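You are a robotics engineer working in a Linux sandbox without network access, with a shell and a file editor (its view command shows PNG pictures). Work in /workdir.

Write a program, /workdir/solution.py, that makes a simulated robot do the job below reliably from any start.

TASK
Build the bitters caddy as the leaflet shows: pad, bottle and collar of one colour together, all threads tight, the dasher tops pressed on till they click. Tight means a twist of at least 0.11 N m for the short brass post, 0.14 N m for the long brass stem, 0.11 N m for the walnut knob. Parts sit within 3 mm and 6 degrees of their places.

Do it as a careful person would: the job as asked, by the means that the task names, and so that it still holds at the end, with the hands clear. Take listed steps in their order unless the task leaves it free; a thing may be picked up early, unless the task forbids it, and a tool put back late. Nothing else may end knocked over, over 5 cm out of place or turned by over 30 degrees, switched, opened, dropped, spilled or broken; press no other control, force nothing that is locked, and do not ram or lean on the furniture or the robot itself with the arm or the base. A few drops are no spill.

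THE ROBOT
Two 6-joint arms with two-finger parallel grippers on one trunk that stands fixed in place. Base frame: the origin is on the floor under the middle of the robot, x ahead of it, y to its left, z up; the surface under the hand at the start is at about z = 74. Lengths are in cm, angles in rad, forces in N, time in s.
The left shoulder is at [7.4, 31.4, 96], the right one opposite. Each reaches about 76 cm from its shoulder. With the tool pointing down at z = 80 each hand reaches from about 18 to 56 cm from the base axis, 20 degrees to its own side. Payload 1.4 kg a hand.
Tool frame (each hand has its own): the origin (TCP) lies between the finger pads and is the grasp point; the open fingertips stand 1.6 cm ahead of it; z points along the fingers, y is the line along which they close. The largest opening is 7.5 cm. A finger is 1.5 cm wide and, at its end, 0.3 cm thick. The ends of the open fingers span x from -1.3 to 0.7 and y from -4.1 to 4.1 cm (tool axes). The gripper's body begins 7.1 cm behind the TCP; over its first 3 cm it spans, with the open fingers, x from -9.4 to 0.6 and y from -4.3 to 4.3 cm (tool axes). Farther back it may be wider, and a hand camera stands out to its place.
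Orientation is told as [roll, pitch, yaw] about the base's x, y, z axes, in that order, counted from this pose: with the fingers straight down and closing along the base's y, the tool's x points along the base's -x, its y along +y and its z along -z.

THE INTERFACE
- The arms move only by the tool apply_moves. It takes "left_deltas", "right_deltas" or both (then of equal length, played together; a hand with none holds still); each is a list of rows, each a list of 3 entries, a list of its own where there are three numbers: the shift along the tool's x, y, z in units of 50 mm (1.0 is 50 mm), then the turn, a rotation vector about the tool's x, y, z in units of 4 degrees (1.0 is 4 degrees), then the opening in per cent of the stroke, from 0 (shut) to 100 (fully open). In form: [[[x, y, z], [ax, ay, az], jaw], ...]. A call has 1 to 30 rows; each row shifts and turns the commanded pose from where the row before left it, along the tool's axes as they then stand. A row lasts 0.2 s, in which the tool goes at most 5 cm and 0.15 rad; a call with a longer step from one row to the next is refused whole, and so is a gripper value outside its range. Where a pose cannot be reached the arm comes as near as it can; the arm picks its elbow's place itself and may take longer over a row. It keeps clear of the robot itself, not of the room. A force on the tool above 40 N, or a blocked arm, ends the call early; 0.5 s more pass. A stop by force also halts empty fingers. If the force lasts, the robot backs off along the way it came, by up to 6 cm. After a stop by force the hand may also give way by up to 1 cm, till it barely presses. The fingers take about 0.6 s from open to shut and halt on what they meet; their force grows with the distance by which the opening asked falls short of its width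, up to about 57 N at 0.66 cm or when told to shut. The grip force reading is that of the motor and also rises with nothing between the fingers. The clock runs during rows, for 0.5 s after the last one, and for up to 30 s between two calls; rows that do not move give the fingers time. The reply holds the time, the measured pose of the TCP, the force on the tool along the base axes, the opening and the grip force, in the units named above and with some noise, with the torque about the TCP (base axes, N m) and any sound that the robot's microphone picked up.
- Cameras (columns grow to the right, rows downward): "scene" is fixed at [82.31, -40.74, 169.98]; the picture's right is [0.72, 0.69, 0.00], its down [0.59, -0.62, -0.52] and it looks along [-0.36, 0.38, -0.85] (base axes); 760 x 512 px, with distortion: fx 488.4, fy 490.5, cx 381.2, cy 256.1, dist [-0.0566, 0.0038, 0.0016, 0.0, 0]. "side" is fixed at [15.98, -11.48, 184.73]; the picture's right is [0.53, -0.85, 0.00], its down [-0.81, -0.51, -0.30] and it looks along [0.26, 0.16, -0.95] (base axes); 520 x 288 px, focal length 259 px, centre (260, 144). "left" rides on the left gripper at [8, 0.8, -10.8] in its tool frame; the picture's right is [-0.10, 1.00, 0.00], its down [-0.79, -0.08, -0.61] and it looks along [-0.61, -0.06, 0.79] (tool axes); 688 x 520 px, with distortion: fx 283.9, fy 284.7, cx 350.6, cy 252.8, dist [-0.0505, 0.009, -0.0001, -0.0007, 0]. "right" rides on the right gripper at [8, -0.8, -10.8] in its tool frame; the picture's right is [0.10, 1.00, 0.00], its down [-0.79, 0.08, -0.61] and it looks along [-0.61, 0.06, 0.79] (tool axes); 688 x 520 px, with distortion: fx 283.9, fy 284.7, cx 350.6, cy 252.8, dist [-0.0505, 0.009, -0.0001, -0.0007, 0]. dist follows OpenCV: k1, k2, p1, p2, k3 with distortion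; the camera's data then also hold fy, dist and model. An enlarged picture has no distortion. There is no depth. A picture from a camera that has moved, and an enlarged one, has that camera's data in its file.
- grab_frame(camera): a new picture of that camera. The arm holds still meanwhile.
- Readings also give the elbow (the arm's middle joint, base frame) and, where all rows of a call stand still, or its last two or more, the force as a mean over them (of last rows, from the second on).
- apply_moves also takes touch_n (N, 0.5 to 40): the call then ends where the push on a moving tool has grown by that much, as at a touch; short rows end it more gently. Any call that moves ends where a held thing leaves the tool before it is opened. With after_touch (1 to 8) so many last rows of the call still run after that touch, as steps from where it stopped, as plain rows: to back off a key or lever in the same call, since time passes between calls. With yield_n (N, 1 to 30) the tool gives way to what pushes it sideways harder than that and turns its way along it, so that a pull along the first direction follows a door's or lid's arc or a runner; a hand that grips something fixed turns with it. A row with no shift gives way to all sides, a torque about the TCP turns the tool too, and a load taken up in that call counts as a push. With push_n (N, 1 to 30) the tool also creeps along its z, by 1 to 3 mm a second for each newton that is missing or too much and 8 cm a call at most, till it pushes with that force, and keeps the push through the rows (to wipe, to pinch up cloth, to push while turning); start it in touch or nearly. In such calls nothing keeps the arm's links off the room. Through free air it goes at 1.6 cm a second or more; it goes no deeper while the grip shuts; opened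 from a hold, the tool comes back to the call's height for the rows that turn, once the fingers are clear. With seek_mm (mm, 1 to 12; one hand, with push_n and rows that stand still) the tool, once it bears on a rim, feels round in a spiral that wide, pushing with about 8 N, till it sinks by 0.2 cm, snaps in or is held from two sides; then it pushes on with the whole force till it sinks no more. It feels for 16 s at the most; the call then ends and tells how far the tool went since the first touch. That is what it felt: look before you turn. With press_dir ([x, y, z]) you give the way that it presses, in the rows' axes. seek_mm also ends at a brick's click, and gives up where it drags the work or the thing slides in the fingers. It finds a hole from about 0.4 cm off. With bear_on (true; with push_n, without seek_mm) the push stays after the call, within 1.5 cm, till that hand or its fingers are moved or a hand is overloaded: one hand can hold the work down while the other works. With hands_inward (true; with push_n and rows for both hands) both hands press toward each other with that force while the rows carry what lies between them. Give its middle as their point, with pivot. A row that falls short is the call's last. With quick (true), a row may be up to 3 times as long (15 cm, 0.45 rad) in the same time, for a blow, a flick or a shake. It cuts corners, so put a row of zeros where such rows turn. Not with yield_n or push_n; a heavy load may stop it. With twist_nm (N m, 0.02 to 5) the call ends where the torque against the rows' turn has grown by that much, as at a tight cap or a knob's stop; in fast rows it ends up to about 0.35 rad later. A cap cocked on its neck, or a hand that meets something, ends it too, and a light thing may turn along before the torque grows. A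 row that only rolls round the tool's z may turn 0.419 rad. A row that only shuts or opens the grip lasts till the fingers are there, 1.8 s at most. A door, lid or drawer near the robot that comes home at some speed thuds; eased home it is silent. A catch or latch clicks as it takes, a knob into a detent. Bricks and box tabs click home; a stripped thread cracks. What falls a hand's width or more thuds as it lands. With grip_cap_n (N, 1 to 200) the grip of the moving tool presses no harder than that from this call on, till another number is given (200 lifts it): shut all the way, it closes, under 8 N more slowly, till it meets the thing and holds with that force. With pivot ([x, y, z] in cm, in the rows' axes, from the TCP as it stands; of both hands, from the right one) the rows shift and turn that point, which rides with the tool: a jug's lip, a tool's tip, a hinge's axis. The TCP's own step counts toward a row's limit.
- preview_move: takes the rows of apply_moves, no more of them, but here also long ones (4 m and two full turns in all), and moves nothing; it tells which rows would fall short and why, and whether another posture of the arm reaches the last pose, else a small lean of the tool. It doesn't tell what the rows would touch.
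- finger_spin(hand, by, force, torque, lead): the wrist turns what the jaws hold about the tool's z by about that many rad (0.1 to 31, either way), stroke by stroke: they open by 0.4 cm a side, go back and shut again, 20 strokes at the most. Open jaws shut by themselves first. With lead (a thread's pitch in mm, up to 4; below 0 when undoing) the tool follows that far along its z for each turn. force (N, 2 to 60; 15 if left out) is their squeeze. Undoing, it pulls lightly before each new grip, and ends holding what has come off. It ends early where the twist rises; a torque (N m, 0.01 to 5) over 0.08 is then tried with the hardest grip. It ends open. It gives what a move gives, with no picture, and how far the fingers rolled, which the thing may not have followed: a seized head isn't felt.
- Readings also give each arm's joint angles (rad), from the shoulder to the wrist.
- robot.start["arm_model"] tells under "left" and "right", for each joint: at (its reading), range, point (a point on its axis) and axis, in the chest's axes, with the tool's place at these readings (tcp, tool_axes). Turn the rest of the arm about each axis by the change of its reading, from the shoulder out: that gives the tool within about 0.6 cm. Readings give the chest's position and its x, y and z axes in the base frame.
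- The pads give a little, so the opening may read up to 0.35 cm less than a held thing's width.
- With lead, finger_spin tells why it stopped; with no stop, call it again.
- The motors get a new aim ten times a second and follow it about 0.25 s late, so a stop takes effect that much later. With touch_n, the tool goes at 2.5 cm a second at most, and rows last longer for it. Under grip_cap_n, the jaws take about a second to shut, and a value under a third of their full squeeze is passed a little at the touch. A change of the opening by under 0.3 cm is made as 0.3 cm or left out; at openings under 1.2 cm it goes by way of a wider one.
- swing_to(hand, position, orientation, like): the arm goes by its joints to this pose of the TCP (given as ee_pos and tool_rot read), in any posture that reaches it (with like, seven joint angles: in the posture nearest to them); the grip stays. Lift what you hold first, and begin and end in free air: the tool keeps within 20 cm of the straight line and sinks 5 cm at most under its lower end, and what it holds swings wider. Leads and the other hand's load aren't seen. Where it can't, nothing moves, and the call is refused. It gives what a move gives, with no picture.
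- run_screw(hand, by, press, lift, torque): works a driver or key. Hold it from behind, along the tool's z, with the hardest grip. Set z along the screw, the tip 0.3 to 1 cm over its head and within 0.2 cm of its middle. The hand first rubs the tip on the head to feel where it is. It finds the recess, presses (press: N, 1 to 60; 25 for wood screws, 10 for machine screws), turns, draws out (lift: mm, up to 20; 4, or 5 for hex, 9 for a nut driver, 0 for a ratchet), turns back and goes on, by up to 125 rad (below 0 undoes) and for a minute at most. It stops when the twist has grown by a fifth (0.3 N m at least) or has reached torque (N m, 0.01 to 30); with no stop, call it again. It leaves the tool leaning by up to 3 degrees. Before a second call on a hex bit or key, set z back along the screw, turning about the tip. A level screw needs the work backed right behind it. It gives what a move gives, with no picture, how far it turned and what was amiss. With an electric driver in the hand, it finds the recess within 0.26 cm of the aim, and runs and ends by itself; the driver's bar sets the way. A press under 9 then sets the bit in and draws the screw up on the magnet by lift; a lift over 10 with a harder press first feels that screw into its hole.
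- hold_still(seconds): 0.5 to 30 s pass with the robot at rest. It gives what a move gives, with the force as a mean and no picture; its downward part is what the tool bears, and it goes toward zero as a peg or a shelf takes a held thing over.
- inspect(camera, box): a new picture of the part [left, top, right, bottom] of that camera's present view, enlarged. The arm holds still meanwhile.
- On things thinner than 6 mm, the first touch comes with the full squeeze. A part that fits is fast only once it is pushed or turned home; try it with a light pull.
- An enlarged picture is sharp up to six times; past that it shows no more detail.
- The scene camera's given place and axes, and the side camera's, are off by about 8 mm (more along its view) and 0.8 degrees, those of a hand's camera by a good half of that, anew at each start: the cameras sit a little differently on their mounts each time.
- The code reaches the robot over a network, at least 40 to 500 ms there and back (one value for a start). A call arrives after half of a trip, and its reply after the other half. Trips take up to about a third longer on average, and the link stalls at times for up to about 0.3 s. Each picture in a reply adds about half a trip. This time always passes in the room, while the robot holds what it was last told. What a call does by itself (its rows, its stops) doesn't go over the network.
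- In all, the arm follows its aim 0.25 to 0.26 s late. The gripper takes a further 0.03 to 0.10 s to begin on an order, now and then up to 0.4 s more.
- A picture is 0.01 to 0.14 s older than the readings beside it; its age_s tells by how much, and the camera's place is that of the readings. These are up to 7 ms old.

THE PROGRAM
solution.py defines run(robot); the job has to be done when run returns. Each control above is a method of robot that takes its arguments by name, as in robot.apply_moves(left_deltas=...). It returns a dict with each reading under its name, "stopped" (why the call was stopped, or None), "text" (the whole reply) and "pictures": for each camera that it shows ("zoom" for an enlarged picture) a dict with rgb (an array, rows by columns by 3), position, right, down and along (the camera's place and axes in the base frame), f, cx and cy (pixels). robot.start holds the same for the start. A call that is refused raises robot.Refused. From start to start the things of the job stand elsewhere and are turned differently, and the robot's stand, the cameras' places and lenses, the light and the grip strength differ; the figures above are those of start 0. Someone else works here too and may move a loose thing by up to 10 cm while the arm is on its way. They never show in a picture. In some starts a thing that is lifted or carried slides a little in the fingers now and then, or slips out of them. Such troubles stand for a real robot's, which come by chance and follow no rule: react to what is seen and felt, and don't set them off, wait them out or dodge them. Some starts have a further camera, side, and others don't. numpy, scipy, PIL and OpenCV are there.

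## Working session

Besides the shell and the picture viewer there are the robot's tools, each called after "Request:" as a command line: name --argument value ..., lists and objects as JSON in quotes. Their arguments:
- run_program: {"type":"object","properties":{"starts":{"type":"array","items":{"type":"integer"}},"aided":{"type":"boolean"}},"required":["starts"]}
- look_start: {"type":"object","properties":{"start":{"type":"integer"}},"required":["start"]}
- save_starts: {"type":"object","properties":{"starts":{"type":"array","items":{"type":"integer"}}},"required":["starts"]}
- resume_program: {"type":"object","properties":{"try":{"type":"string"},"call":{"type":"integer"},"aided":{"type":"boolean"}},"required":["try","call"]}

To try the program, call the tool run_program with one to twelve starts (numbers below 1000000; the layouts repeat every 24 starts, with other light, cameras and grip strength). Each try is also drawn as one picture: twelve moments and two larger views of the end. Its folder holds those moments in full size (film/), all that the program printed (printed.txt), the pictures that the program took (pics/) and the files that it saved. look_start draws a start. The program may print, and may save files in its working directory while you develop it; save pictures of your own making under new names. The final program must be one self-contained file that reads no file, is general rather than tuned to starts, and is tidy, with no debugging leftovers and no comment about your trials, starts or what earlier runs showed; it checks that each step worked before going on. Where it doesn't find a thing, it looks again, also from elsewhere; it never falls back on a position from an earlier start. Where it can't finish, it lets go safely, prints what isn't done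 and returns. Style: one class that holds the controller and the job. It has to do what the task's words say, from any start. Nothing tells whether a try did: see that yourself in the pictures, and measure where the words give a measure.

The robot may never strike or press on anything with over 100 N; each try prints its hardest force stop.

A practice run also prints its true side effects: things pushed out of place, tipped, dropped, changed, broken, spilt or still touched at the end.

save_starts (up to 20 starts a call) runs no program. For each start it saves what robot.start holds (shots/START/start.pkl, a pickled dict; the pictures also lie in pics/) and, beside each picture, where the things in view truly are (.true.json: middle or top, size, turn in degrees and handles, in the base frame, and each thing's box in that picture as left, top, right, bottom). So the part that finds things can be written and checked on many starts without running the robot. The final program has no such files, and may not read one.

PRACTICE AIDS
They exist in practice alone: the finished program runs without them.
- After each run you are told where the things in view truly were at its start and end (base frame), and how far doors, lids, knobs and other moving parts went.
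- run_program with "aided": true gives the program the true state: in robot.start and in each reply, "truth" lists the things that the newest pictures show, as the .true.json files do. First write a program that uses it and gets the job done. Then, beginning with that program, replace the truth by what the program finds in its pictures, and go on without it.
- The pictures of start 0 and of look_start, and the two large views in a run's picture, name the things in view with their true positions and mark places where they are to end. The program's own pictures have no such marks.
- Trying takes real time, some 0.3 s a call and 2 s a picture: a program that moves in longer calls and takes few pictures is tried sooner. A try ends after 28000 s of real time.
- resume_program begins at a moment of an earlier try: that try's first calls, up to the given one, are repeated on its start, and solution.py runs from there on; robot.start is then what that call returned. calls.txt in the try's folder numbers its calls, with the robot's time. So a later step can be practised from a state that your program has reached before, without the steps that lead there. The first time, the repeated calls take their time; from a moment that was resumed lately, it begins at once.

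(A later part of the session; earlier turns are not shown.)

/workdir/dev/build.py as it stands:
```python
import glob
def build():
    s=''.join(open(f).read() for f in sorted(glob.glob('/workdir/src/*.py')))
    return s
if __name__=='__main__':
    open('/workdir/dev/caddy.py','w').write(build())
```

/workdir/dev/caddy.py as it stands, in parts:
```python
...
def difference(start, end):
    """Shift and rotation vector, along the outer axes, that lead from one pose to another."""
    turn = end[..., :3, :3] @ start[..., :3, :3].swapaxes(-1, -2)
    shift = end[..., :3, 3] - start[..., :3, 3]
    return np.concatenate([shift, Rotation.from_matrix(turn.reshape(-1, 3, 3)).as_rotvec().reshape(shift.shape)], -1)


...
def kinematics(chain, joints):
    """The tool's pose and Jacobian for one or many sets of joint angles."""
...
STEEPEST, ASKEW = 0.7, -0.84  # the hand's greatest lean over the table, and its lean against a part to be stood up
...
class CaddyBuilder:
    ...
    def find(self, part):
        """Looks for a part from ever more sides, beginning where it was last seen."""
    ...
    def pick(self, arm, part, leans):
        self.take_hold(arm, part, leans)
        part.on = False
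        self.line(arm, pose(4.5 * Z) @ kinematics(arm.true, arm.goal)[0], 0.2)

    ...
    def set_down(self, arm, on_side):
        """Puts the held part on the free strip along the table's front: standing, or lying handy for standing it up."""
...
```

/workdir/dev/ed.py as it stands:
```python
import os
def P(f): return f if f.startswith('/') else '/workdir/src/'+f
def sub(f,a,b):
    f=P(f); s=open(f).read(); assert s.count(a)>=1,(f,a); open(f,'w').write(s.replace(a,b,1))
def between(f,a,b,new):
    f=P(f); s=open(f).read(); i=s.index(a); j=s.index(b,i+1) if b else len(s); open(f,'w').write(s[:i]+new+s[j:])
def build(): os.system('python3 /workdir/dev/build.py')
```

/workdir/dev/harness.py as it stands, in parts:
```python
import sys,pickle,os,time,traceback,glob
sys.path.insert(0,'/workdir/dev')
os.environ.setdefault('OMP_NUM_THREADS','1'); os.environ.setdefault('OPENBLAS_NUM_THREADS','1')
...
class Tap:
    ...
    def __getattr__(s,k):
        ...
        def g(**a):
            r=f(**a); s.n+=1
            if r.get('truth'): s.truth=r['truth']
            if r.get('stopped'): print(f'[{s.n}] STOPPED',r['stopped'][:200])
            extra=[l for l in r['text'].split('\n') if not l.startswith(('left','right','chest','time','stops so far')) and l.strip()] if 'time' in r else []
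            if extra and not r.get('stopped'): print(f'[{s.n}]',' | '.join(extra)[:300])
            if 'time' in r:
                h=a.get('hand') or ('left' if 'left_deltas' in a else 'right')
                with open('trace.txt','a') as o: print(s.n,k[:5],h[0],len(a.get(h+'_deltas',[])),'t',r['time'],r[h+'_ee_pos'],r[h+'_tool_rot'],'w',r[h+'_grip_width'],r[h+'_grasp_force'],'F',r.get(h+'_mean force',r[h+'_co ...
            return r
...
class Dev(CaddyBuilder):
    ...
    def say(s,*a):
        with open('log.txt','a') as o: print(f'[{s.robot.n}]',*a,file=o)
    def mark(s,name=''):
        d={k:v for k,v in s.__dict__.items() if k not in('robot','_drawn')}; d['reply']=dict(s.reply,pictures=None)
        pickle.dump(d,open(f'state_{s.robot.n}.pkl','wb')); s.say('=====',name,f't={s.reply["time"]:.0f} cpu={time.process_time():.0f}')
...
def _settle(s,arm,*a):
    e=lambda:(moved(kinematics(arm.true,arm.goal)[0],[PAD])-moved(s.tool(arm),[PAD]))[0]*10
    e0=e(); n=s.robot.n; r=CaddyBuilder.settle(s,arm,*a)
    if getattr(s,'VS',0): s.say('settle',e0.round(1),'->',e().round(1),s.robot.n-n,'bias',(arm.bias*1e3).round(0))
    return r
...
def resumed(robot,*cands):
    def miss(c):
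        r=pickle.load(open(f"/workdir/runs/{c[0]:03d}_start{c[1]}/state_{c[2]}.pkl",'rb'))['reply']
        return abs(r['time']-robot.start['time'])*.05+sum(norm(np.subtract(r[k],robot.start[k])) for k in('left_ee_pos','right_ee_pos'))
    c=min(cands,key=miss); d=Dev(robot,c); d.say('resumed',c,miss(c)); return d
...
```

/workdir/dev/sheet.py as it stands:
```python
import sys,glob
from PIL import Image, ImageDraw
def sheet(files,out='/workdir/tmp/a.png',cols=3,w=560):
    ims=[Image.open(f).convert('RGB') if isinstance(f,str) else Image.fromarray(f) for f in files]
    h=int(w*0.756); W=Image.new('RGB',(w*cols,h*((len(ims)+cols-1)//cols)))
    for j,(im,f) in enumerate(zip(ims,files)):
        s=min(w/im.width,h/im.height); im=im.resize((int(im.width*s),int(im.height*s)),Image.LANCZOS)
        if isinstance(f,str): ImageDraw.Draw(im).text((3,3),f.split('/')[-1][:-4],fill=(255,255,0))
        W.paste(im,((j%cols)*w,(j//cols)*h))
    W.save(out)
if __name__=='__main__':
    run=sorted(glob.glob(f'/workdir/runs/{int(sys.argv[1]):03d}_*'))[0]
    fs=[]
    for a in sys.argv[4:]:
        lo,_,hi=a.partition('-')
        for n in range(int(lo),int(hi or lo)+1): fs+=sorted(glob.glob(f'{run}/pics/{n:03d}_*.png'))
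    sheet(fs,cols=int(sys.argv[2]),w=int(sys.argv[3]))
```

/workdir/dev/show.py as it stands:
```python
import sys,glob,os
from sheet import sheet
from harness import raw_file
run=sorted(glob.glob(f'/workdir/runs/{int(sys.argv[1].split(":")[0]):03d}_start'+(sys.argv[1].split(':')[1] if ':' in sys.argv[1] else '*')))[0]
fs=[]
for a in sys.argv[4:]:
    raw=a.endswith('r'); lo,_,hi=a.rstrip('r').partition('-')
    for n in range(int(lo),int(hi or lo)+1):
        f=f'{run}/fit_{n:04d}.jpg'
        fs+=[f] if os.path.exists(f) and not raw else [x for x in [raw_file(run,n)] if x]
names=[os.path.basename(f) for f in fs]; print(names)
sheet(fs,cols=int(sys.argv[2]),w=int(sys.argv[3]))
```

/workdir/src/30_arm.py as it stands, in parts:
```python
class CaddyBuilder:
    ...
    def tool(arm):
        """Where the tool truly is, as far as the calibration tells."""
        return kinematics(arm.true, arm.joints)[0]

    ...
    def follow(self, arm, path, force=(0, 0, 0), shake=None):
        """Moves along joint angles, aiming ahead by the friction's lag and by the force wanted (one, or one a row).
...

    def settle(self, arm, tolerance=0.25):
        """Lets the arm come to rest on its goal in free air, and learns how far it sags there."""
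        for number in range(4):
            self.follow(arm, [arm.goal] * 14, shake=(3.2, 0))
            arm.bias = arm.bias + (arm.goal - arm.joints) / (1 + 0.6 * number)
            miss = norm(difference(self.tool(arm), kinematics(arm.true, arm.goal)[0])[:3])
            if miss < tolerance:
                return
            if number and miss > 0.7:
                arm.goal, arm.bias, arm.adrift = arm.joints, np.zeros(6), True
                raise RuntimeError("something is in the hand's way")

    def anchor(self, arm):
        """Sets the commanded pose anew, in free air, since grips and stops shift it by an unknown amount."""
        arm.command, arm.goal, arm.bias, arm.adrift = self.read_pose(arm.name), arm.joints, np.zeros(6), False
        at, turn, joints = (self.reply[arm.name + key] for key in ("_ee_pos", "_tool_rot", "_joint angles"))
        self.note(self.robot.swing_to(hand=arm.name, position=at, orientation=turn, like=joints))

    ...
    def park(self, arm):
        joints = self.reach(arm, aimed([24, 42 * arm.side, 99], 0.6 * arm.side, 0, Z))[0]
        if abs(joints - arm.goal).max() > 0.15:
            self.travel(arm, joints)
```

Request:
run_program --starts '[73,82,84,92]'

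```text
start 73: the program ran to its end; ended at 143 s after 54 calls; force stops 0; side effects: none; picture: runs/028_start73/film.png
truly, at the start (base frame, cm): marble caddy base middle [45.0, 6.4, 75.4], turned -133.0 degrees; walnut gallery plate middle [58.3, -26.1, 75.4], turned -90.0 degrees; orange bitters bottle middle [61.3, 37.9, 79.9], turned -92.0 degrees; orange neck collar middle [52.9, 44.3, 75.0], turned -92.0 degrees; red bitters bottle middle [61.6, 50.3, 79.9], turned -92.0 degrees; red neck collar middle [50.2, 31.2, 75.0], turned -80.0 degrees; green bitters bottle middle [61.1, 31.7, 79.9], turned -92.0 degrees; green neck collar middle [53.1, 50.5, 75.0], turned -92.0 degrees; blue bitters bottle middle [61.4, 44.1, 79.9], turned -92.0 degrees; blue neck collar middle [52.8, 38.1, 75.0], turned -92.0 degrees; short brass post middle [51.0, -39.1, 75.4], turned -102.0 degrees; long brass stem middle [62.3, -38.1, 78.4], turned -90.0 degrees; walnut knob middle [46.3, -38.6, 75.8], turned -90.0 degrees; steel dasher top middle [45.4, 44.5, 76.0], turned -92.0 degrees; steel dasher top middle [45.2, 35.2, 76.0], turned -92.0 degrees; steel dasher top middle [45.3, -29.4, 76.0], turned 112.0 degrees
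truly, at the end (base frame, cm): marble caddy base middle [45.0, 6.4, 75.4], turned -133.0 degrees; walnut gallery plate middle [58.3, -26.1, 75.4], turned -90.0 degrees; orange bitters bottle middle [61.3, 37.9, 79.9], turned -92.0 degrees; orange neck collar middle [52.9, 44.3, 75.0], turned -92.0 degrees; red bitters bottle middle [61.6, 50.3, 79.9], turned -92.0 degrees; red neck collar middle [50.2, 31.2, 75.0], turned -80.0 degrees; green bitters bottle middle [61.1, 31.7, 79.9], turned -92.0 degrees; green neck collar middle [53.1, 50.5, 75.0], turned -92.0 degrees; blue bitters bottle middle [61.4, 44.1, 79.9], turned -92.0 degrees; blue neck collar middle [52.8, 38.1, 75.0], turned -92.0 degrees; short brass post middle [51.0, -39.1, 75.4], turned -102.0 degrees; long brass stem middle [62.3, -38.1, 78.4], turned -90.0 degrees; walnut knob middle [46.3, -38.6, 75.8], turned -90.0 degrees; steel dasher top middle [45.4, 44.5, 76.0], turned -92.0 degrees; steel dasher top middle [45.2, 35.2, 76.0], turned -92.0 degrees; steel dasher top middle [45.3, -29.4, 76.0], turned 112.0 degrees

start 82: the program ran to its end; ended at 126 s after 54 calls; force stops 0; side effects: none; picture: runs/028_start82/film.png
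truly, at the start (base frame, cm): marble caddy base middle [45.3, 10.0, 75.4], turned -147.0 degrees; walnut gallery plate middle [58.3, -26.1, 75.4], turned -90.0 degrees; orange bitters bottle middle [61.3, 38.3, 79.9], turned -90.0 degrees; orange neck collar middle [50.6, 44.4, 75.0], turned 18.0 degrees; red bitters bottle middle [61.3, 50.7, 79.9], turned -90.0 degrees; red neck collar middle [52.8, 32.1, 75.0], turned -90.0 degrees; green bitters bottle middle [61.3, 32.1, 79.9], turned -90.0 degrees; green neck collar middle [52.8, 50.7, 75.0], turned -90.0 degrees; blue bitters bottle middle [61.3, 44.5, 79.9], turned -90.0 degrees; blue neck collar middle [52.8, 38.3, 75.0], turned -90.0 degrees; short brass post middle [56.8, -38.1, 77.6], turned -90.0 degrees; long brass stem middle [62.3, -38.1, 78.4], turned -90.0 degrees; walnut knob middle [46.3, -38.6, 75.8], turned -90.0 degrees; steel dasher top middle [45.3, 44.5, 76.0], turned -90.0 degrees; steel dasher top middle [45.3, 35.2, 76.0], turned -90.0 degrees; steel dasher top middle [44.9, -28.4, 76.0], turned -116.0 degrees
truly, at the end (base frame, cm): marble caddy base middle [45.3, 10.0, 75.4], turned -147.0 degrees; walnut gallery plate middle [58.3, -26.1, 75.4], turned -90.0 degrees; orange bitters bottle middle [61.3, 38.3, 79.9], turned -90.0 degrees; orange neck collar middle [50.6, 44.4, 75.0], turned 18.0 degrees; red bitters bottle middle [61.3, 50.7, 79.9], turned -90.0 degrees; red neck collar middle [52.8, 32.1, 75.0], turned -90.0 degrees; green bitters bottle middle [61.3, 32.1, 79.9], turned -90.0 degrees; green neck collar middle [52.8, 50.7, 75.0], turned -90.0 degrees; blue bitters bottle middle [61.3, 44.5, 79.9], turned -90.0 degrees; blue neck collar middle [52.8, 38.3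, 75.0], turned -90.0 degrees; short brass post middle [56.8, -38.1, 77.6], turned -90.0 degrees; long brass stem middle [62.3, -38.1, 78.4], turned -90.0 degrees; walnut knob middle [46.3, -38.6, 75.8], turned -90.0 degrees; steel dasher top middle [45.3, 44.5, 76.0], turned -90.0 degrees; steel dasher top middle [45.3, 35.2, 76.0], turned -90.0 degrees; steel dasher top middle [44.9, -28.4, 76.0], turned -116.0 degrees

start 84: the program ran to its end; ended at 142 s after 54 calls; force stops 0; side effects: none; picture: runs/028_start84/film.png
truly, at the start (base frame, cm): marble caddy base middle [46.8, -1.8, 75.4], turned -15.0 degrees; walnut gallery plate middle [58.3, -36.1, 75.4], turned -90.0 degrees; orange bitters bottle middle [57.6, 28.3, 79.9], turned 34.0 degrees; orange neck collar middle [52.6, 34.5, 75.0], turned -89.0 degrees; red bitters bottle middle [60.9, 40.9, 79.9], turned -89.0 degrees; red neck collar middle [52.9, 22.1, 75.0], turned -89.0 degrees; green bitters bottle middle [61.4, 22.3, 79.9], turned -89.0 degrees; green neck collar middle [52.5, 40.7, 75.0], turned -89.0 degrees; blue bitters bottle middle [61.1, 34.7, 79.9], turned -89.0 degrees; blue neck collar middle [47.9, 29.7, 75.0], turned -85.0 degrees; short brass post middle [53.0, -48.6, 75.4], turned -69.0 degrees; long brass stem middle [62.3, -48.1, 78.4], turned -90.0 degrees; walnut knob middle [46.3, -48.6, 75.8], turned -90.0 degrees; steel dasher top middle [45.5, 38.1, 76.0], turned 37.0 degrees; steel dasher top middle [45.3, 25.0, 76.0], turned -89.0 degrees; steel dasher top middle [33.1, -37.9, 75.5], turned 117.0 degrees
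truly, at the end (base frame, cm): marble caddy base middle [46.8, -1.8, 75.4], turned -15.0 degrees; walnut gallery plate middle [58.3, -36.1, 75.4], turned -90.0 degrees; orange bitters bottle middle [57.6, 28.3, 79.9], turned 34.0 degrees; orange neck collar middle [52.6, 34.5, 75.0], turned -89.0 degrees; red bitters bottle middle [60.9, 40.9, 79.9], turned -89.0 degrees; red neck collar middle [52.9, 22.1, 75.0], turned -89.0 degrees; green bitters bottle middle [61.4, 22.3, 79.9], turned -89.0 degrees; green neck collar middle [52.5, 40.7, 75.0], turned -89.0 degrees; blue bitters bottle middle [61.1, 34.7, 79.9], turned -89.0 degrees; blue neck collar middle [47.9, 29.7, 75.0], turned -85.0 degrees; short brass post middle [53.0, -48.6, 75.4], turned -69.0 degrees; long brass stem middle [62.3, -48.1, 78.4], turned -90.0 degrees; walnut knob middle [46.3, -48.6, 75.8], turned -90.0 degrees; steel dasher top middle [45.5, 38.1, 76.0], turned 37.0 degrees; steel dasher top middle [45.3, 25.0, 76.0], turned -89.0 degrees; steel dasher top middle [33.1, -37.9, 75.5], turned 117.0 degrees

start 92: the program ran to its end; ended at 142 s after 54 calls; force stops 0; side effects: none; picture: runs/028_start92/film.png
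truly, at the start (base frame, cm): marble caddy base middle [54.1, 1.4, 75.4], turned -34.0 degrees; walnut gallery plate middle [58.9, -29.4, 75.4], turned -94.0 degrees; orange bitters bottle middle [61.3, 33.3, 79.9], turned -90.0 degrees; orange neck collar middle [52.8, 39.5, 75.0], turned -90.0 degrees; red bitters bottle middle [61.3, 45.7, 79.9], turned -90.0 degrees; red neck collar middle [50.9, 25.8, 75.0], turned -95.0 degrees; green bitters bottle middle [61.3, 27.1, 79.9], turned -90.0 degrees; green neck collar middle [52.8, 45.7, 75.0], turned -90.0 degrees; blue bitters bottle middle [61.3, 39.5, 79.9], turned -90.0 degrees; blue neck collar middle [49.5, 30.9, 75.0], turned 93.0 degrees; short brass post middle [48.9, -24.9, 75.4], turned 118.0 degrees; long brass stem middle [61.1, -42.8, 78.4], turned -93.0 degrees; walnut knob middle [45.1, -42.6, 75.8], turned -93.0 degrees; steel dasher top middle [29.8, 44.6, 75.5], turned -174.0 degrees; steel dasher top middle [45.3, 30.2, 76.0], turned -90.0 degrees; steel dasher top middle [35.1, -26.4, 75.5], turned 57.0 degrees
truly, at the end (base frame, cm): marble caddy base middle [54.1, 1.4, 75.4], turned -34.0 degrees; walnut gallery plate middle [58.9, -29.4, 75.4], turned -94.0 degrees; orange bitters bottle middle [61.3, 33.3, 79.9], turned -90.0 degrees; orange neck collar middle [52.8, 39.5, 75.0], turned -90.0 degrees; red bitters bottle middle [61.3, 45.7, 79.9], turned -90.0 degrees; red neck collar middle [50.9, 25.8, 75.0], turned -95.0 degrees; green bitters bottle middle [61.3, 27.1, 79.9], turned -90.0 degrees; green neck collar middle [52.8, 45.7, 75.0], turned -90.0 degrees; blue bitters bottle middle [61.3, 39.5, 79.9], turned -90.0 degrees; blue neck collar middle [49.5, 30.9, 75.0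], turned 93.0 degrees; short brass post middle [48.9, -24.9, 75.4], turned 118.0 degrees; long brass stem middle [61.1, -42.8, 78.4], turned -93.0 degrees; walnut knob middle [45.1, -42.6, 75.8], turned -93.0 degrees; steel dasher top middle [29.8, 44.6, 75.5], turned -174.0 degrees; steel dasher top middle [45.3, 30.2, 76.0], turned -90.0 degrees; steel dasher top middle [35.1, -26.4, 75.5], turned 57.0 degrees
```

```bash
cd /workdir/runs; for f in 028*/log.txt; do echo $f; cat $f; done
```

```text
028_start73/log.txt
[6] left 31 play [ 5.8 14.9 10.   5.5 11.2  7.1] [ 4.2 15.7 12.1  9.1  9.8  5.1] sag [ 1.6  0.5 -8.6  5.3 -0.6  1.8]
[10]    shake 3.2 half gap [-0.1 -0.1 -0.5  1.6  1.6 -2. ] mid [-0.6  1.6 -5.4  2.8 -2.1 -0.5]
[14]    shake 5 half gap [0.2 0.7 3.2 2.  2.2 1.2] mid [ -1.8   1.4 -10.5   3.6  -2.    0.2]
[19] left 58 play [ 2.8 15.3 10.3  7.8  8.8  7.4] [ 3.  16.7 11.4  7.1  7.9  7.6] sag [ -1.6   4.4 -11.1   4.8  -2.9  -0.7]
[23]    shake 3.2 half gap [-0.6  0.2 -0.1 -0.3 -0.  -0.1] mid [  1.    9.2 -18.    7.9   0.2   0.4]
[27]    shake 5 half gap [ 0.5  0.9  1.2 -1.6 -0.6 -0.8] mid [ -1.4   4.9 -17.6   7.7  -5.   -0. ]
[33] right 31 play [ 4.4 12.8  7.2  7.3  9.2  6.7] [ 3.4 12.6  4.6  6.9  8.   7.7] sag [-1.6 -3.5  4.1 -3.  -1.1 -0.3]
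[37]    shake 3.2 half gap [-0.4  0.4  4.4  3.5  1.1  0.6] mid [-1.4 -6.3  1.4 -0.6 -0.9  0.7]
[41]    shake 5 half gap [0.7 2.7 2.4 0.3 1.1 0.7] mid [-3.3  0.5 -4.4  1.4 -1.4 -2.2]
[46] right 58 play [ 3.6 18.  11.2  9.1  6.5  7.5] [ 3.8 20.2 19.6 16.8  6.3  8.4] sag [ -0.9   2.2 -13.    6.6  -1.   -1.3]
[50]    shake 3.2 half gap [-0.9  2.4  3.6  2.7 -2.3 -1.2] mid [-1.   5.6 -5.1 -0.   0.7  0.3]
[54]    shake 5 half gap [-0.5 -0.9 -2.4  1.4 -1.5 -0.8] mid [-0.2  2.5 -0.5 -0.9 -0.3  1. ]
028_start82/log.txt
[6] left 31 play [ 6.  15.4 13.   8.6 12.1 13.2] [ 6.6 17.1 16.2 11.7 12.6 10.8] sag [ 1.4  1.7 -6.2  1.3  2.2 -0.7]
[10]    shake 3.2 half gap [ 0.6 -0.6 -2.2 -2.7  1.3 -0.9] mid [-0.3  3.4 -5.3 -0.1 -0.7 -1.2]
[14]    shake 5 half gap [ 0.1  0.1  1.9  1.3 -1.1 -0.4] mid [-1.2 -1.4 -2.8 -1.3 -1.  -0. ]
[19] left 58 play [ 3.9 13.8  7.4  5.7  9.9 11.2] [ 5.8 15.3 10.2  7.9 12.  12.7] sag [  0.8   2.7 -10.8   5.2   3.2   0.3]
[23]    shake 3.2 half gap [-0.8  3.  -1.3 -3.3 -1.5 -0.7] mid [ -0.4   3.7 -11.    3.2   0.3  -1. ]
[27]    shake 5 half gap [-0.6 -0.4 -1.6 -2.2 -0.3 -0.5] mid [ 1.   1.5 -9.7  2.2  3.2  1.9]
[33] right 31 play [ 5.3 14.  10.3  8.2  9.8  9.6] [ 2.9 14.2 10.8  8.7  7.6  6.7] sag [-1.6 -2.2 -3.9  0.8 -2.7  1.9]
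[37]    shake 3.2 half gap [ 0.6  1.3  2.5  1.2  1.6 -1.9] mid [-1.6 -2.1 -2.7 -0.2 -2.4 -1.8]
[41]    shake 5 half gap [ 0.6 -0.2  1.5  0.7 -0.1 -0.4] mid [-2.3  1.6 -6.4  0.8 -4.2 -1. ]
[46] right 58 play [ 4.2 21.8 18.4 15.7  8.1  8.5] [ 4.3 17.5 15.3 13.9 10.6  9.5] sag [  1.5   2.5 -11.1   4.5   5.5   1.2]
[50]    shake 3.2 half gap [ 0.7  1.1  0.6 -0.5  0.4  0.6] mid [-1.  -0.7 -1.9 -2.4 -0.9  1.6]
[54]    shake 5 half gap [ 0.3  1.1 -3.  -1.6  1.8  1.9] mid [ 0.1  5.7 -8.8  0.6 -1.   0.8]
028_start84/log.txt
[6] left 31 play [ 5.5 16.3 13.9 11.5 10.1  6.4] [ 7.4 16.9 12.5 11.9 10.  10.1] sag [-0.8 -1.7  1.8 -1.5 -1.9  0.5]
[10]    shake 3.2 half gap [1.1 0.2 1.2 0.9 0.1 0.6] mid [-0.6 -1.5 -1.4 -0.1 -1.7  1.5]
[14]    shake 5 half gap [ 0.7 -0.7 -1.   1.2 -0.3 -1.3] mid [-1.3 -1.2 -2.5  1.3 -2.3 -1.6]
[19] left 58 play [ 2.8 13.4  7.   5.1  4.5  6.1] [ 4.1 14.   9.   8.9  7.8  7.1] sag [  1.7   3.2 -15.    9.1   3.2  -0.1]
[23]    shake 3.2 half gap [-0.  -2.  -3.5 -0.  -0.2  0.4] mid [  0.3   2.9 -11.2   6.8   2.8  -1. ]
[27]    shake 5 half gap [ 0.5  2.2  3.4  0.7 -0.6 -0.8] mid [  3.1   2.6 -12.6   6.5   3.5   2.2]
[33] right 31 play [ 3.3 16.7 14.  10.1  5.7  6.6] [ 3.5 14.6 13.1 11.   6.   5.9] sag [-1.7 -0.1 -2.7  0.3  0.1 -1.8]
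[37]    shake 3.2 half gap [ 0.5  0.5  1.6  1.5 -0.  -0. ] mid [-0.7  1.5 -6.   1.   1.9 -0.6]
[41]    shake 5 half gap [-0.8  1.4  0.4  1.  -0.2 -1.2] mid [-1.5  0.7 -2.8 -0.8 -0.3 -1.3]
[46] right 58 play [ 5.2 14.7  5.   4.2  9.5 10.6] [ 4.9 16.6  8.7  6.5  9.2  9.5] sag [-0.8  1.3 -6.3  4.  -1.  -2.7]
[50]    shake 3.2 half gap [ 1.8  2.9  0.4 -0.  -1.8  1.1] mid [-0.3  4.3 -9.6  2.9 -0.5 -1.5]
[54]    shake 5 half gap [-0.4 -0.3  1.8  3.  -0.6  0.5] mid [  1.3   4.2 -10.1   4.9   2.9   2.7]
028_start92/log.txt
[6] left 31 play [ 5.  12.3  7.3  6.  11.4  7.8] [ 5.5 13.9 11.9 10.5 11.7  8.8] sag [-0.4 -1.6 -7.1  5.4 -0.5  2.2]
[10]    shake 3.2 half gap [-1.   1.7  2.2  0.  -1.4 -2. ] mid [-0.9 -3.7 -3.2  1.4 -0.8  0.9]
[14]    shake 5 half gap [-1.7  0.  -0.6 -1.6 -2.4 -2.2] mid [-3.2 -1.7 -5.3  1.  -2.5 -2.7]
[19] left 58 play [ 2.4 16.2 11.4 11.2  6.1  6.1] [ 4.1 16.8 13.5 12.1  8.4  7.9] sag [ 1.3 -0.2 -8.   1.   1.1  2.4]
[23]    shake 3.2 half gap [-0.9 -2.1 -0.8 -0.3 -1.2 -0.3] mid [  0.4   6.3 -16.7   8.9  -0.7   0.5]
[27]    shake 5 half gap [-0.1 -1.8 -2.7  0.1 -1.   1.5] mid [ -0.5   4.5 -14.2   7.7   0.4   3.4]
[33] right 31 play [ 5.2 14.6  9.1  7.1  8.2  6.5] [ 5.4 14.5  9.3  6.4  6.8  7.2] sag [ 2.  -5.6  5.1 -6.5  0.7  3.4]
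[37]    shake 3.2 half gap [ 1.7  2.6  2.3  1.7 -0.2 -0.8] mid [-0.6 -0.9 -4.7 -0.3 -2.   0.2]
[41]    shake 5 half gap [ 0.5  1.5  4.3  2.9 -1.1 -0.5] mid [ 0.5  2.  -7.4  2.4  0.9 -0.3]
[46] right 58 play [ 4.3 18.1 15.2 14.6  6.4  8.1] [ 3.3 20.9 20.5 16.1  5.2  6.6] sag [-1.9  1.3 -9.7  4.8 -0.3  0.6]
[50]    shake 3.2 half gap [2.1 0.3 2.7 0.9 0.6 0.9] mid [-0.7 -0.4 -8.5  4.4 -1.2  1.1]
[54]    shake 5 half gap [ 1.  -0.1 -3.2 -6.1  1.6  0.8] mid [ 0.7  2.7 -6.8  2.1  0.   1.5]
```

```bash
cd /workdir && python3 - <<'E'
import sys; sys.path.insert(0,'/workdir/dev')
from ed import *
sub('/workdir/dev/harness.py',"if not l.startswith(('left','right','chest','time','stops so far')) and l.strip()]","if not l.startswith(('left_','right_','chest','time','stops so far')) and l.strip()]")
between('30_arm.py','    def settle(','    def anchor(','''    def settle(self, arm, tolerance=0.25):
        """Lets the arm come to rest on its goal in free air, and learns how far it sags there."""
        misses = []
        for number in range(8):
            self.follow(arm, [arm.goal] * 14, shake=(3.2, 0))
            arm.bias = arm.bias + (arm.goal - arm.joints) / (1.4 + 0.6 * number)
            misses.append(norm(difference(self.tool(arm), kinematics(arm.true, arm.goal)[0])[:3] * [1, 1, 0.7]))
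            if misses[-1] < tolerance * 1.12 ** number:
                break
            if number > 1 and min(misses[-3:]) > 0.6:
                arm.goal, arm.bias, arm.adrift = arm.joints, np.zeros(6), True
                raise RuntimeError("something is in the hand's way")
        self.misses = misses

''')
sub('/workdir/dev/harness.py',"    if getattr(s,'VS',0):","    open('settle.txt','a').write(f'{s.robot.n} {arm.name} {a} {np.round(s.misses,2).tolist()}\\n')\n    if getattr(s,'VS',0):")
build()
E
cat > solution.py <<'E'
import sys; sys.path.insert(0,'/workdir/dev')
from harness import *
def run(robot):
    d=resumed(robot,(25,73,83),(25,92,87))
    part=d.parts[1]; arm=d.right
    d.find(part); d.park(d.left)
    try:
        d.pick(arm, part, np.outer([1, -1], np.arange(4, 9) * np.pi / 12).ravel())
        d.set_down(arm, True); d.mark('staged')
        d.pick(arm, part, [ASKEW])
    except RuntimeError as e: d.say(e); d.say(d.reply['text'])
    d.say(arm.goal,arm.joints); d.robot.grab_frame(camera='scene')
E
```

```text
(no output)
```

Request:
resume_program --try "025_start73" --call 83

```text
start 73: the program ran to its end; ended at 259 s after 31 calls; force stops 0; side effects: none; picture: runs/029_start73/film.png
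truly, at the start (base frame, cm): marble caddy base middle [45.0, 6.4, 75.4], turned -133.0 degrees; walnut gallery plate middle [58.3, -26.1, 75.4], turned -90.0 degrees; orange bitters bottle middle [61.3, 37.9, 79.9], turned -92.0 degrees; orange neck collar middle [52.9, 44.3, 75.0], turned -92.0 degrees; red bitters bottle middle [61.6, 50.3, 79.9], turned -92.0 degrees; red neck collar middle [50.2, 31.2, 75.0], turned -80.0 degrees; green bitters bottle middle [61.1, 31.7, 79.9], turned -92.0 degrees; green neck collar middle [53.1, 50.5, 75.0], turned -92.0 degrees; blue bitters bottle middle [61.4, 44.1, 79.9], turned -92.0 degrees; blue neck collar middle [52.8, 38.1, 75.0], turned -92.0 degrees; short brass post middle [51.0, -39.1, 75.4], turned -102.0 degrees; long brass stem middle [62.3, -38.1, 78.4], turned -90.0 degrees; walnut knob middle [46.3, -38.6, 75.8], turned -90.0 degrees; steel dasher top middle [45.4, 44.5, 76.0], turned -92.0 degrees; steel dasher top middle [45.2, 35.2, 76.0], turned -92.0 degrees; steel dasher top middle [45.3, -29.4, 76.0], turned 112.0 degrees
truly, at the end (base frame, cm): marble caddy base middle [31.8, 0.8, 75.4], turned -133.0 degrees; walnut gallery plate middle [58.3, -26.1, 75.4], turned -90.0 degrees; orange bitters bottle middle [61.3, 37.9, 79.9], turned -92.0 degrees; orange neck collar middle [52.9, 44.3, 75.0], turned -92.0 degrees; red bitters bottle middle [61.6, 50.3, 79.9], turned -92.0 degrees; red neck collar middle [50.2, 31.2, 75.0], turned -80.0 degrees; green bitters bottle middle [61.1, 31.7, 79.9], turned -92.0 degrees; green neck collar middle [53.1, 50.5, 75.0], turned -92.0 degrees; blue bitters bottle middle [61.4, 44.1, 79.9], turned -92.0 degrees; blue neck collar middle [52.8, 38.1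, 75.0], turned -92.0 degrees; short brass post middle [31.1, -23.8, 75.0], turned 47.0 degrees; long brass stem middle [62.3, -38.1, 78.4], turned -90.0 degrees; walnut knob middle [46.3, -38.6, 75.8], turned -90.0 degrees; steel dasher top middle [45.4, 44.5, 76.0], turned -92.0 degrees; steel dasher top middle [45.2, 35.2, 76.0], turned -92.0 degrees; steel dasher top middle [45.3, -29.4, 76.0], turned 112.0 degrees
```

```bash
cd /workdir/runs; cat 029*/log.txt | cut -c1-400; cat 029*/settle.txt; ls 029*/pics; grep -A22 "install brass post" 025_start92/log.txt | head -24 | cut -c1-200
```

```text
[83] resumed (25, 73, 83) 0.08691147129556928
[84] left joints allow a turn about the tool's z of: [2.269, -2.094]
[85] right joints allow a turn about the tool's z of: [2.269, -2.094]
[85]   hold [ 51.  -39.4  76.3] tilt 0 q [-0.3   0.96  1.29  0.88  1.55  1.45]
[86] right joints allow a turn about the tool's z of: [0.524, -3.665]
[87] right joints allow a turn about the tool's z of: [0.524, -3.665]
[88]     saw brass post True 1.08 [-0.34  0.22  0.24  0.3  -0.07  0.12]
[88]     saw knob True 0.95 [-0.42  0.28  0.42  0.57  0.15  0.37]
[88]   hold [ 50.7 -39.1  76.5] tilt 0 q [-0.3   0.94  1.32  0.87  1.54  1.45]
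[89] right joints allow a turn about the tool's z of: [0.524, -3.665]
[90] right joints allow a turn about the tool's z of: [0.524, -3.665]
[91]     saw brass post True 0.93 [-0.01 -0.05  0.01  0.04  0.01 -0.01]
[92] right joints allow a turn about the tool's z of: [0.524, -3.665]
[93] right joints allow a turn about the tool's z of: [0.524, -3.665]
[94] right joints allow a turn about the tool's z of: [0.524, -3.665]
[95] right joints allow a turn about the tool's z of: [0.524, -3.665]
[96] right joints allow a turn about the tool's z of: [0.524, -3.665]
[97] right joints allow a turn about the tool's z of: [0.524, -3.665]
[98]     held 0.95 [-0.06 -0.02  0.09  0.01 -1.91 -0.42] grasp [  2.6  -0.    1.5  -0.2 -92.   -0.5]
[99] right joints allow a turn about the tool's z of: [2.967, -1.396]
[100] right joints allow a turn about the tool's z of: [4.189, 0.0]
[101] right joints allow a turn about the tool's z of: [4.189, 0.0]
[102] right joints allow a turn about the tool's z of: [4.189, 0.0]
[103] right joints allow a turn about the tool's z of: [4.189, 0.0]
[103]   set down [ 0.15  0.18  0.28  0.04 -0.48  0.25] [-0.04, 0.06, 0.01]
[104] right joints allow a turn about the tool's z of: [4.189, 0.0]
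[105] right joints allow a turn about the tool's z of: [4.189, 0.0]
[106] right joints allow a turn about the tool's z of: [4.189, 0.0]
[106] ===== staged t=244 cpu=3
[107] right joints allow a turn about the tool's z of: [4.189, 0.0]
[107]   hold [ 30.9 -23.9  75.9] tilt 42 q [ 0.54  0.32  2.61 -0.02  2.25  1.22]
[109] right hand out of reach, approached as far as the arm can: row 26 (row 26: the arm would meet the robot's body; short by 0.2 cm and 0.087 rad) | right joints allow a turn about the tool's z of: [0.0, -2.094]
[110] right hand out of reach, approached as far as the arm can: row 1 (row 1: the arm would meet the robot's body; short by 0.4 cm and 0.105 rad) | right joints allow a turn about the tool's z of: [0.0, -2.094]
[111] right hand out of reach, approached as far as the arm can: row 1 (row 1: the arm would meet the robot's body; short by 0.9 cm and 0.017 rad) | right joints allow a turn about the tool's z of: [0.0, -2.094]
[112] right hand out of reach, approached as far as the arm can: row 1 (row 1: the arm would meet the robot's body; short by 0.9 cm and 0.14 rad) | right joints allow a turn about the tool's z of: [0.0, -2.094]
[113] right hand out of reach, approached as far as the arm can: row 1 (row 1: the arm would meet the robot's body; short by 0.4 cm and 0.14 rad) | right joints allow a turn about the tool's z of: [0.0, -2.094]
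[113] something is in the hand's way
[113] time: 258.3
left_ee_pos: [24.02, 42.34, 99.99]
left_tool_rot: [0.01, -0.002, 0.657]
left_contact_force: [0.8, 0.5, 0.1]
left_moment: [0.01, 0.07, 0.04]
left_grip_width: 7.5
left_grasp_force: 0.1
left_joint angles: [-0.602, -0.037, 0.0, 1.782, 1.395, 1.581, 0.054]
left_elbow: [6.91, 30.62, 122.39]
right_ee_pos: [23.91, -28.1, 87.55]
right_tool_rot: [-0.401, -0.096, 0.611]
right_contact_force: [0.8, -0.7, 0.9]
right_moment: [-0.02, 0.06, 0.05]
right_grip_width: 3.02
right_grasp_force: 0.1
right_joint angles: [0.492, -0.269, 0.0, 2.527, 0.738, 1.958, -0.127]
right_elbow: [1.6, -32.41, 121.5]
right hand out of reach, approached as far as the arm can: row 1 (row 1: the arm would meet the robot's body; short by 0.4 cm and 0.14 rad)
right joints allow a turn about the tool's z of: [0.0, -2.094]
chest position: [-0.02, -0.0, 96.01]
chest axes: [[1.0, 0.0, 0.0], [0.0, 1.0, 0.0], [0.0, 0.0, 1.0]]
[113] [ 0.492 -0.268  2.527  0.737  1.958 -0.128] [ 0.492 -0.268  2.527  0.737  1.958 -0.128]
87 right (0.4,) [0.19]
90 right (0.15,) [0.11]
95 right (0.15,) [0.24, 0.15]
101 right () [0.16]
106_zoom.json
106_zoom.png
112_zoom.json
112_zoom.png
116_zoom.json
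116_zoom.png
124_zoom.json
124_zoom.png
143_scene.json
143_scene.png
[87] install brass post
[89]   hold [ 48.2 -25.8  75.8] tilt 0 q [0.01 0.87 1.49 0.73 1.55 1.11]
[92]     saw brass post True 0.99 [ 0.33  0.05  0.32 -0.68 -0.36  0.67]
[92]     saw dasher True 1.03 [ 0.07  0.22  0.26  0.33  0.08 -0.17]
[92]   hold [ 48.4 -25.8  76.1] tilt 1 q [0.01 0.86 1.47 0.74 1.56 1.1 ]
[96]     saw brass post True 0.79 [ 0.02 -0.17 -0.04 -0.34 -0.2  -0.23]
[102]     held 0.91 [ 0.2   0.04 -0.2  -0.01 -1.78 -0.09] grasp [  -2.4    0.     1.1 -125.2   -0.3 -129.3]
[106]   set down [ 0.11 -0.16  0.19 -0.03 -0.22 -0.36] [-0.09, -0.01, -0.03]
[110]   hold [ 30.9 -24.1  75.9] tilt 42 q [ 0.01  0.23  2.87 -0.59  1.06 -0.61]
[114]     saw brass post True 0.99 [-0.08  0.06 -0.19 -0.2   0.19 -0.11]
[114]     saw dasher False 0.39 [0. 0. 0. 0. 0. 0.]
[114]   hold [ 30.8 -24.1  75.8] tilt 42 q [ 0.02  0.24  2.87 -0.6   1.07 -0.6 ]
[119]     saw brass post True 0.91 [-0.08 -0.16  0.04 -0.43  0.34 -0.08]
[122] STOPPED stopped in row 5 (right hand): the force on the tool passed its limit at 40 N (the readings are from after the stop); the commanded pose is now the measured one
[122] SETBACK stopped in row 5 (right hand): the force on the tool passed its limit at 40 N (the readings are from after the stop); the commanded pose is now the measured one
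[122] ===== before regain t=310 cpu=53
[123] install brass post
[124]   hold [ 31.2 -23.7  76.1] tilt 1 q [ 0.33  0.46  2.24  0.4   1.56 -0.43]
[128]     saw brass post True 0.82 [-0.07 -0.04 -0.12  0.58 -0.56  0.42]
[128]     saw dasher False 0.75 [0. 0. 0. 0. 0. 0.]
[128]   hold [ 31.2 -23.8  75.9] tilt 0 q [ 0.33  0.45  2.25  0.37  1.55 -0.44]
[131]     saw brass post True 0.78 [ 0.1   0.11 -0.09 -0.64  0.61  0.06]
[137]     held 0.87 [ 0.04  0.03 -0.14 -0.   -2.1   0.08] grasp [  -2.6    0.     1.1 -124.9    0.1 -129.6]
[141]   set down [ 0.17 -0.13  0.07 -0.22  0.12 -0.42] [-0.02, -0.02, 0.02]
```

```bash
cd /workdir && sed -i "s/if not l.startswith(('left_','right_','chest','time','stops so far'))/if not l.startswith(('left_','right_','chest','time','stops so far','left joints','right joints'))/" dev/harness.py; cd runs; l(){ echo "## $1"; awk -v a=$2 -v b=$3 '{n=substr($1,2,length($1)-2)+0} n>=a && n<=b' 025_start$1/log.txt | grep -v "wiggle 0.6\|wiggle 1.1\|wiggle 1.6\|=====\| down " | cut -c1-170; }; l 89 638 670; l 73 702 716; l 84 87 97; l 92 306 320; grep -h "recognise" 025_start89/log.txt | head -16;  cd ../dev; python3 show.py 25:89 3 600 642-656
```

```text
## 89
[638]     caddy True 0.53 [ 0.07 -0.01  0.07 -0.17 -0.1   0.14]
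[638]     saw blue collar True 0.98 [-0.07 -0.01 -0.02  0.78  1.06 -0.03]
[638]   confirm [ 0.   -0.02 -0.1  -1.38  0.32 74.66]
[638] install green collar
[639]   hold [51.9 61.2 76.1] tilt 26 q [-0.6   1.09  1.06  0.53  1.52 -0.1 ]
[643]     saw green collar True 0.92 [ 0.06 -0.49  0.27  0.29  0.42 -1.65]
[643]     saw orange collar True 0.88 [-0.11 -0.05 -0.    1.15  1.42  0.65]
[643]   hold [51.9 60.8 76.3] tilt 25 q [-0.59  1.08  1.07  0.54  1.52 -0.13]
[646]     saw green collar False 0.55 [0. 0. 0. 0. 0. 0.]
[646] SETBACK the green collar isn't where it was
[647] install green collar
[649]   recognise green collar [52.2 61.2 74.   0.   0.2 -0.5]
[650]   hold [51.9 61.  75.8] tilt 26 q [-0.59  1.09  1.07  0.52  1.52 -0.12]
[653]     saw green collar True 0.91 [ 0.07 -0.23  0.55  0.32  0.43  0.09]
[653]     saw orange collar True 0.99 [0.   0.   0.04 0.34 0.28 0.28]
[653]   hold [52.  60.7 76.4] tilt 25 q [-0.59  1.08  1.07  0.54  1.53 -0.11]
[656]     saw green collar False 0.59 [0. 0. 0. 0. 0. 0.]
[656] SETBACK the green collar isn't where it was
[657] install green collar
[659]   recognise green collar [52.3 61.2 74.1 -0.   0.2 -0.2]
[660]   hold [52.  61.  75.9] tilt 26 q [-0.59  1.09  1.07  0.53  1.52 -0.11]
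[664]     saw green collar True 0.92 [ 0.02 -0.24  0.43  0.31  0.29  0.43]
[664]     saw orange collar True 0.99 [ 0.02 -0.04 -0.03  0.21 -0.01  0.68]
[664]   hold [52.  60.7 76.3] tilt 25 q [-0.58  1.08  1.07  0.54  1.53 -0.1 ]
[670]     saw green collar False 0.54 [0. 0. 0. 0. 0. 0.]
[670] SETBACK the green collar isn't where it was
## 73
[702]     caddy True 0.51 [ 0.13  0.01  0.   -0.14 -0.03 -0.28]
[702]     saw red collar True 0.82 [-0.04 -0.11  0.01 -0.96  0.21 -0.17]
[702]   confirm [-0.01 -0.06  0.07 -0.35 -1.32 89.93]
[702] install orange collar
[703]   hold [52.9 44.4 76.1] tilt 0 q [-0.21  1.08  1.06  1.    1.58 -1.47]
[707]     saw orange collar False 0.0 [0. 0. 0. 0. 0. 0.]
[707] SETBACK the orange collar isn't where it was
[708] install orange collar
[710]   recognise orange collar [62.3 41.5 73.6  0.1  0.3 -0. ]
[711]   hold [61.8 41.4 75.4] tilt 31 q [-0.19  1.09  1.12  0.4   1.62  0.11]
[714]     saw orange collar True 0.96 [-0.01 -0.25  0.67  0.66  0.51  0.42]
[714]   hold [61.8 41.1 76.1] tilt 30 q [-0.18  1.08  1.1   0.43  1.64  0.12]
## 84
[87]   recognise plate [ 58.8 -35.7  74.5   0.1   0.5  89.4]
[87]   recognise blue bottle [62.5 36.4 73.8  0.9  0.2  1.8]
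[87]   recognise green bottle [62.7 23.8 74.1  0.4 -0.1  0.8]
[87]   recognise red bottle [62.4 42.8 74.1  0.8  0.2  1. ]
[87]   recognise orange bottle [58.8 29.8 74.2  0.7 -0.3 -0.9]
[87]   recognise brass stem [ 63.  -48.1  74.1  -0.3   0.6   0.8]
[87]   recognise blue collar [49.  31.1 74.  -0.   0.2 -1. ]
[87]   recognise green collar [53.6 42.2 74.  -0.1  0.1  0.1]
[87]   recognise red collar [54.3 23.4 73.6  0.   0.2  0.5]
[87]   recognise orange collar [53.8 36.  73.9 -0.  -0.  -0.3]
[87]   recognise knob [ 46.8 -48.4  74.2   0.1   0.3  -0.4]
[87]   recognise brass post [ 52.5 -45.6  75.   53.7  77.8 -53.8]
[87]   recognise dasher [ 33.5 -37.5  73.1   0.1  -0.3   0.7]
[87]   recognise dasher [ 36.9 -42.4  73.    0.   -0.    0.8]
[87]   recognise dasher [46.3 26.4 74.1  0.   0.2  0. ]
[87]   recognise dasher [46.5 39.7 74.1  0.1  0.2  0.5]
[87] install brass post
[88]   hold [ 53.3 -47.8  76.2] tilt 15 q [-0.39  1.04  1.12  0.76  1.74  0.84]
[91]     saw brass post False 0.0 [0. 0. 0. 0. 0. 0.]
[91] SETBACK the brass post isn't where it was
[92] install brass post
[94]   recognise brass post [ 44.5 -39.2  75.   38.   84.2 -38. ]
[95]   hold [ 46.3 -41.2  76.3] tilt 0 q [-0.36  0.9   1.4   0.8   1.55  0.53]
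## 92
[306]     caddy True 0.84 [ 0.   -0.01  0.01 -0.01  0.05  0.04]
[306]     saw blue bottle True 1.13 [-0.09  0.1  -0.01  0.18  0.   -0.08]
[306]   confirm [  0.07   0.03  -0.09   0.    -0.12 -15.02]
[306] install green bottle
[307]   hold [61.  27.4 84.1] tilt 32 q [ 0.01  0.9   1.14  0.58  1.44 -0.15]
[311]     saw green bottle False 0.57 [0. 0. 0. 0. 0. 0.]
[311] SETBACK the green bottle isn't where it was
[312] install green bottle
[314]   recognise green bottle [62.2 27.  73.6  0.2 -0.9  1.5]
[315]   hold [61.5 26.9 84.1] tilt 32 q [0.05 0.91 1.11 0.58 1.59 0.11]
[318]     saw green bottle True 0.65 [-0.53  0.01  0.55 -0.37 -1.76 -1.81]
[318]     saw orange bottle False 0.7 [0. 0. 0. 0. 0. 0.]
[318]   hold [60.7 27.  84.7] tilt 28 q [0.04 0.93 1.04 0.7  1.56 0.08]
[84]   recognise plate [ 58.1 -15.1  74.2  -0.3   0.4  -0.6]
[84]   recognise blue bottle [61.1 55.5 74.   1.1  0.8 -1.4]
[84]   recognise green bottle [61.2 42.8 74.   1.   0.2 -3. ]
[84]   recognise red bottle [60.9 61.7 74.3  1.   0.9 -2.1]
[84]   recognise orange bottle [61.1 49.1 74.1  1.   0.3 -3.7]
[84]   recognise brass stem [ 62.4 -27.1  73.9  -0.6   0.6   1.4]
[84]   recognise blue collar [52.5 48.9 74.1  0.1  0.4  0.3]
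[84]   recognise green collar [52.3 61.5 74.3  0.   0.1  0.4]
[84]   recognise red collar [52.9 42.8 73.9  0.   0.2  0.5]
[84]   recognise orange collar [49.7 56.1 73.9  0.1  0.2 -0.9]
[84]   recognise knob [ 46.2 -27.4  73.9  -0.3   0.1   1.2]
[84]   recognise brass post [ 59.9 -30.6  75.  -90.1  53.1  90. ]
[84]   recognise dasher [ 43.5 -10.5  73.8  -0.3   0.1  -0.3]
[84]   recognise dasher [ 45.9 -17.7  73.6  -0.2   0.1   1.1]
[84]   recognise dasher [44.8 55.1 73.9 -0.1  0.2 -0.5]
[84]   recognise dasher [45.  45.6 73.7  0.   0.2 -0. ]
['fit_0643.jpg', 'fit_0646.jpg', '710_zoom.png', 'fit_0653.jpg', 'fit_0656.jpg']
```

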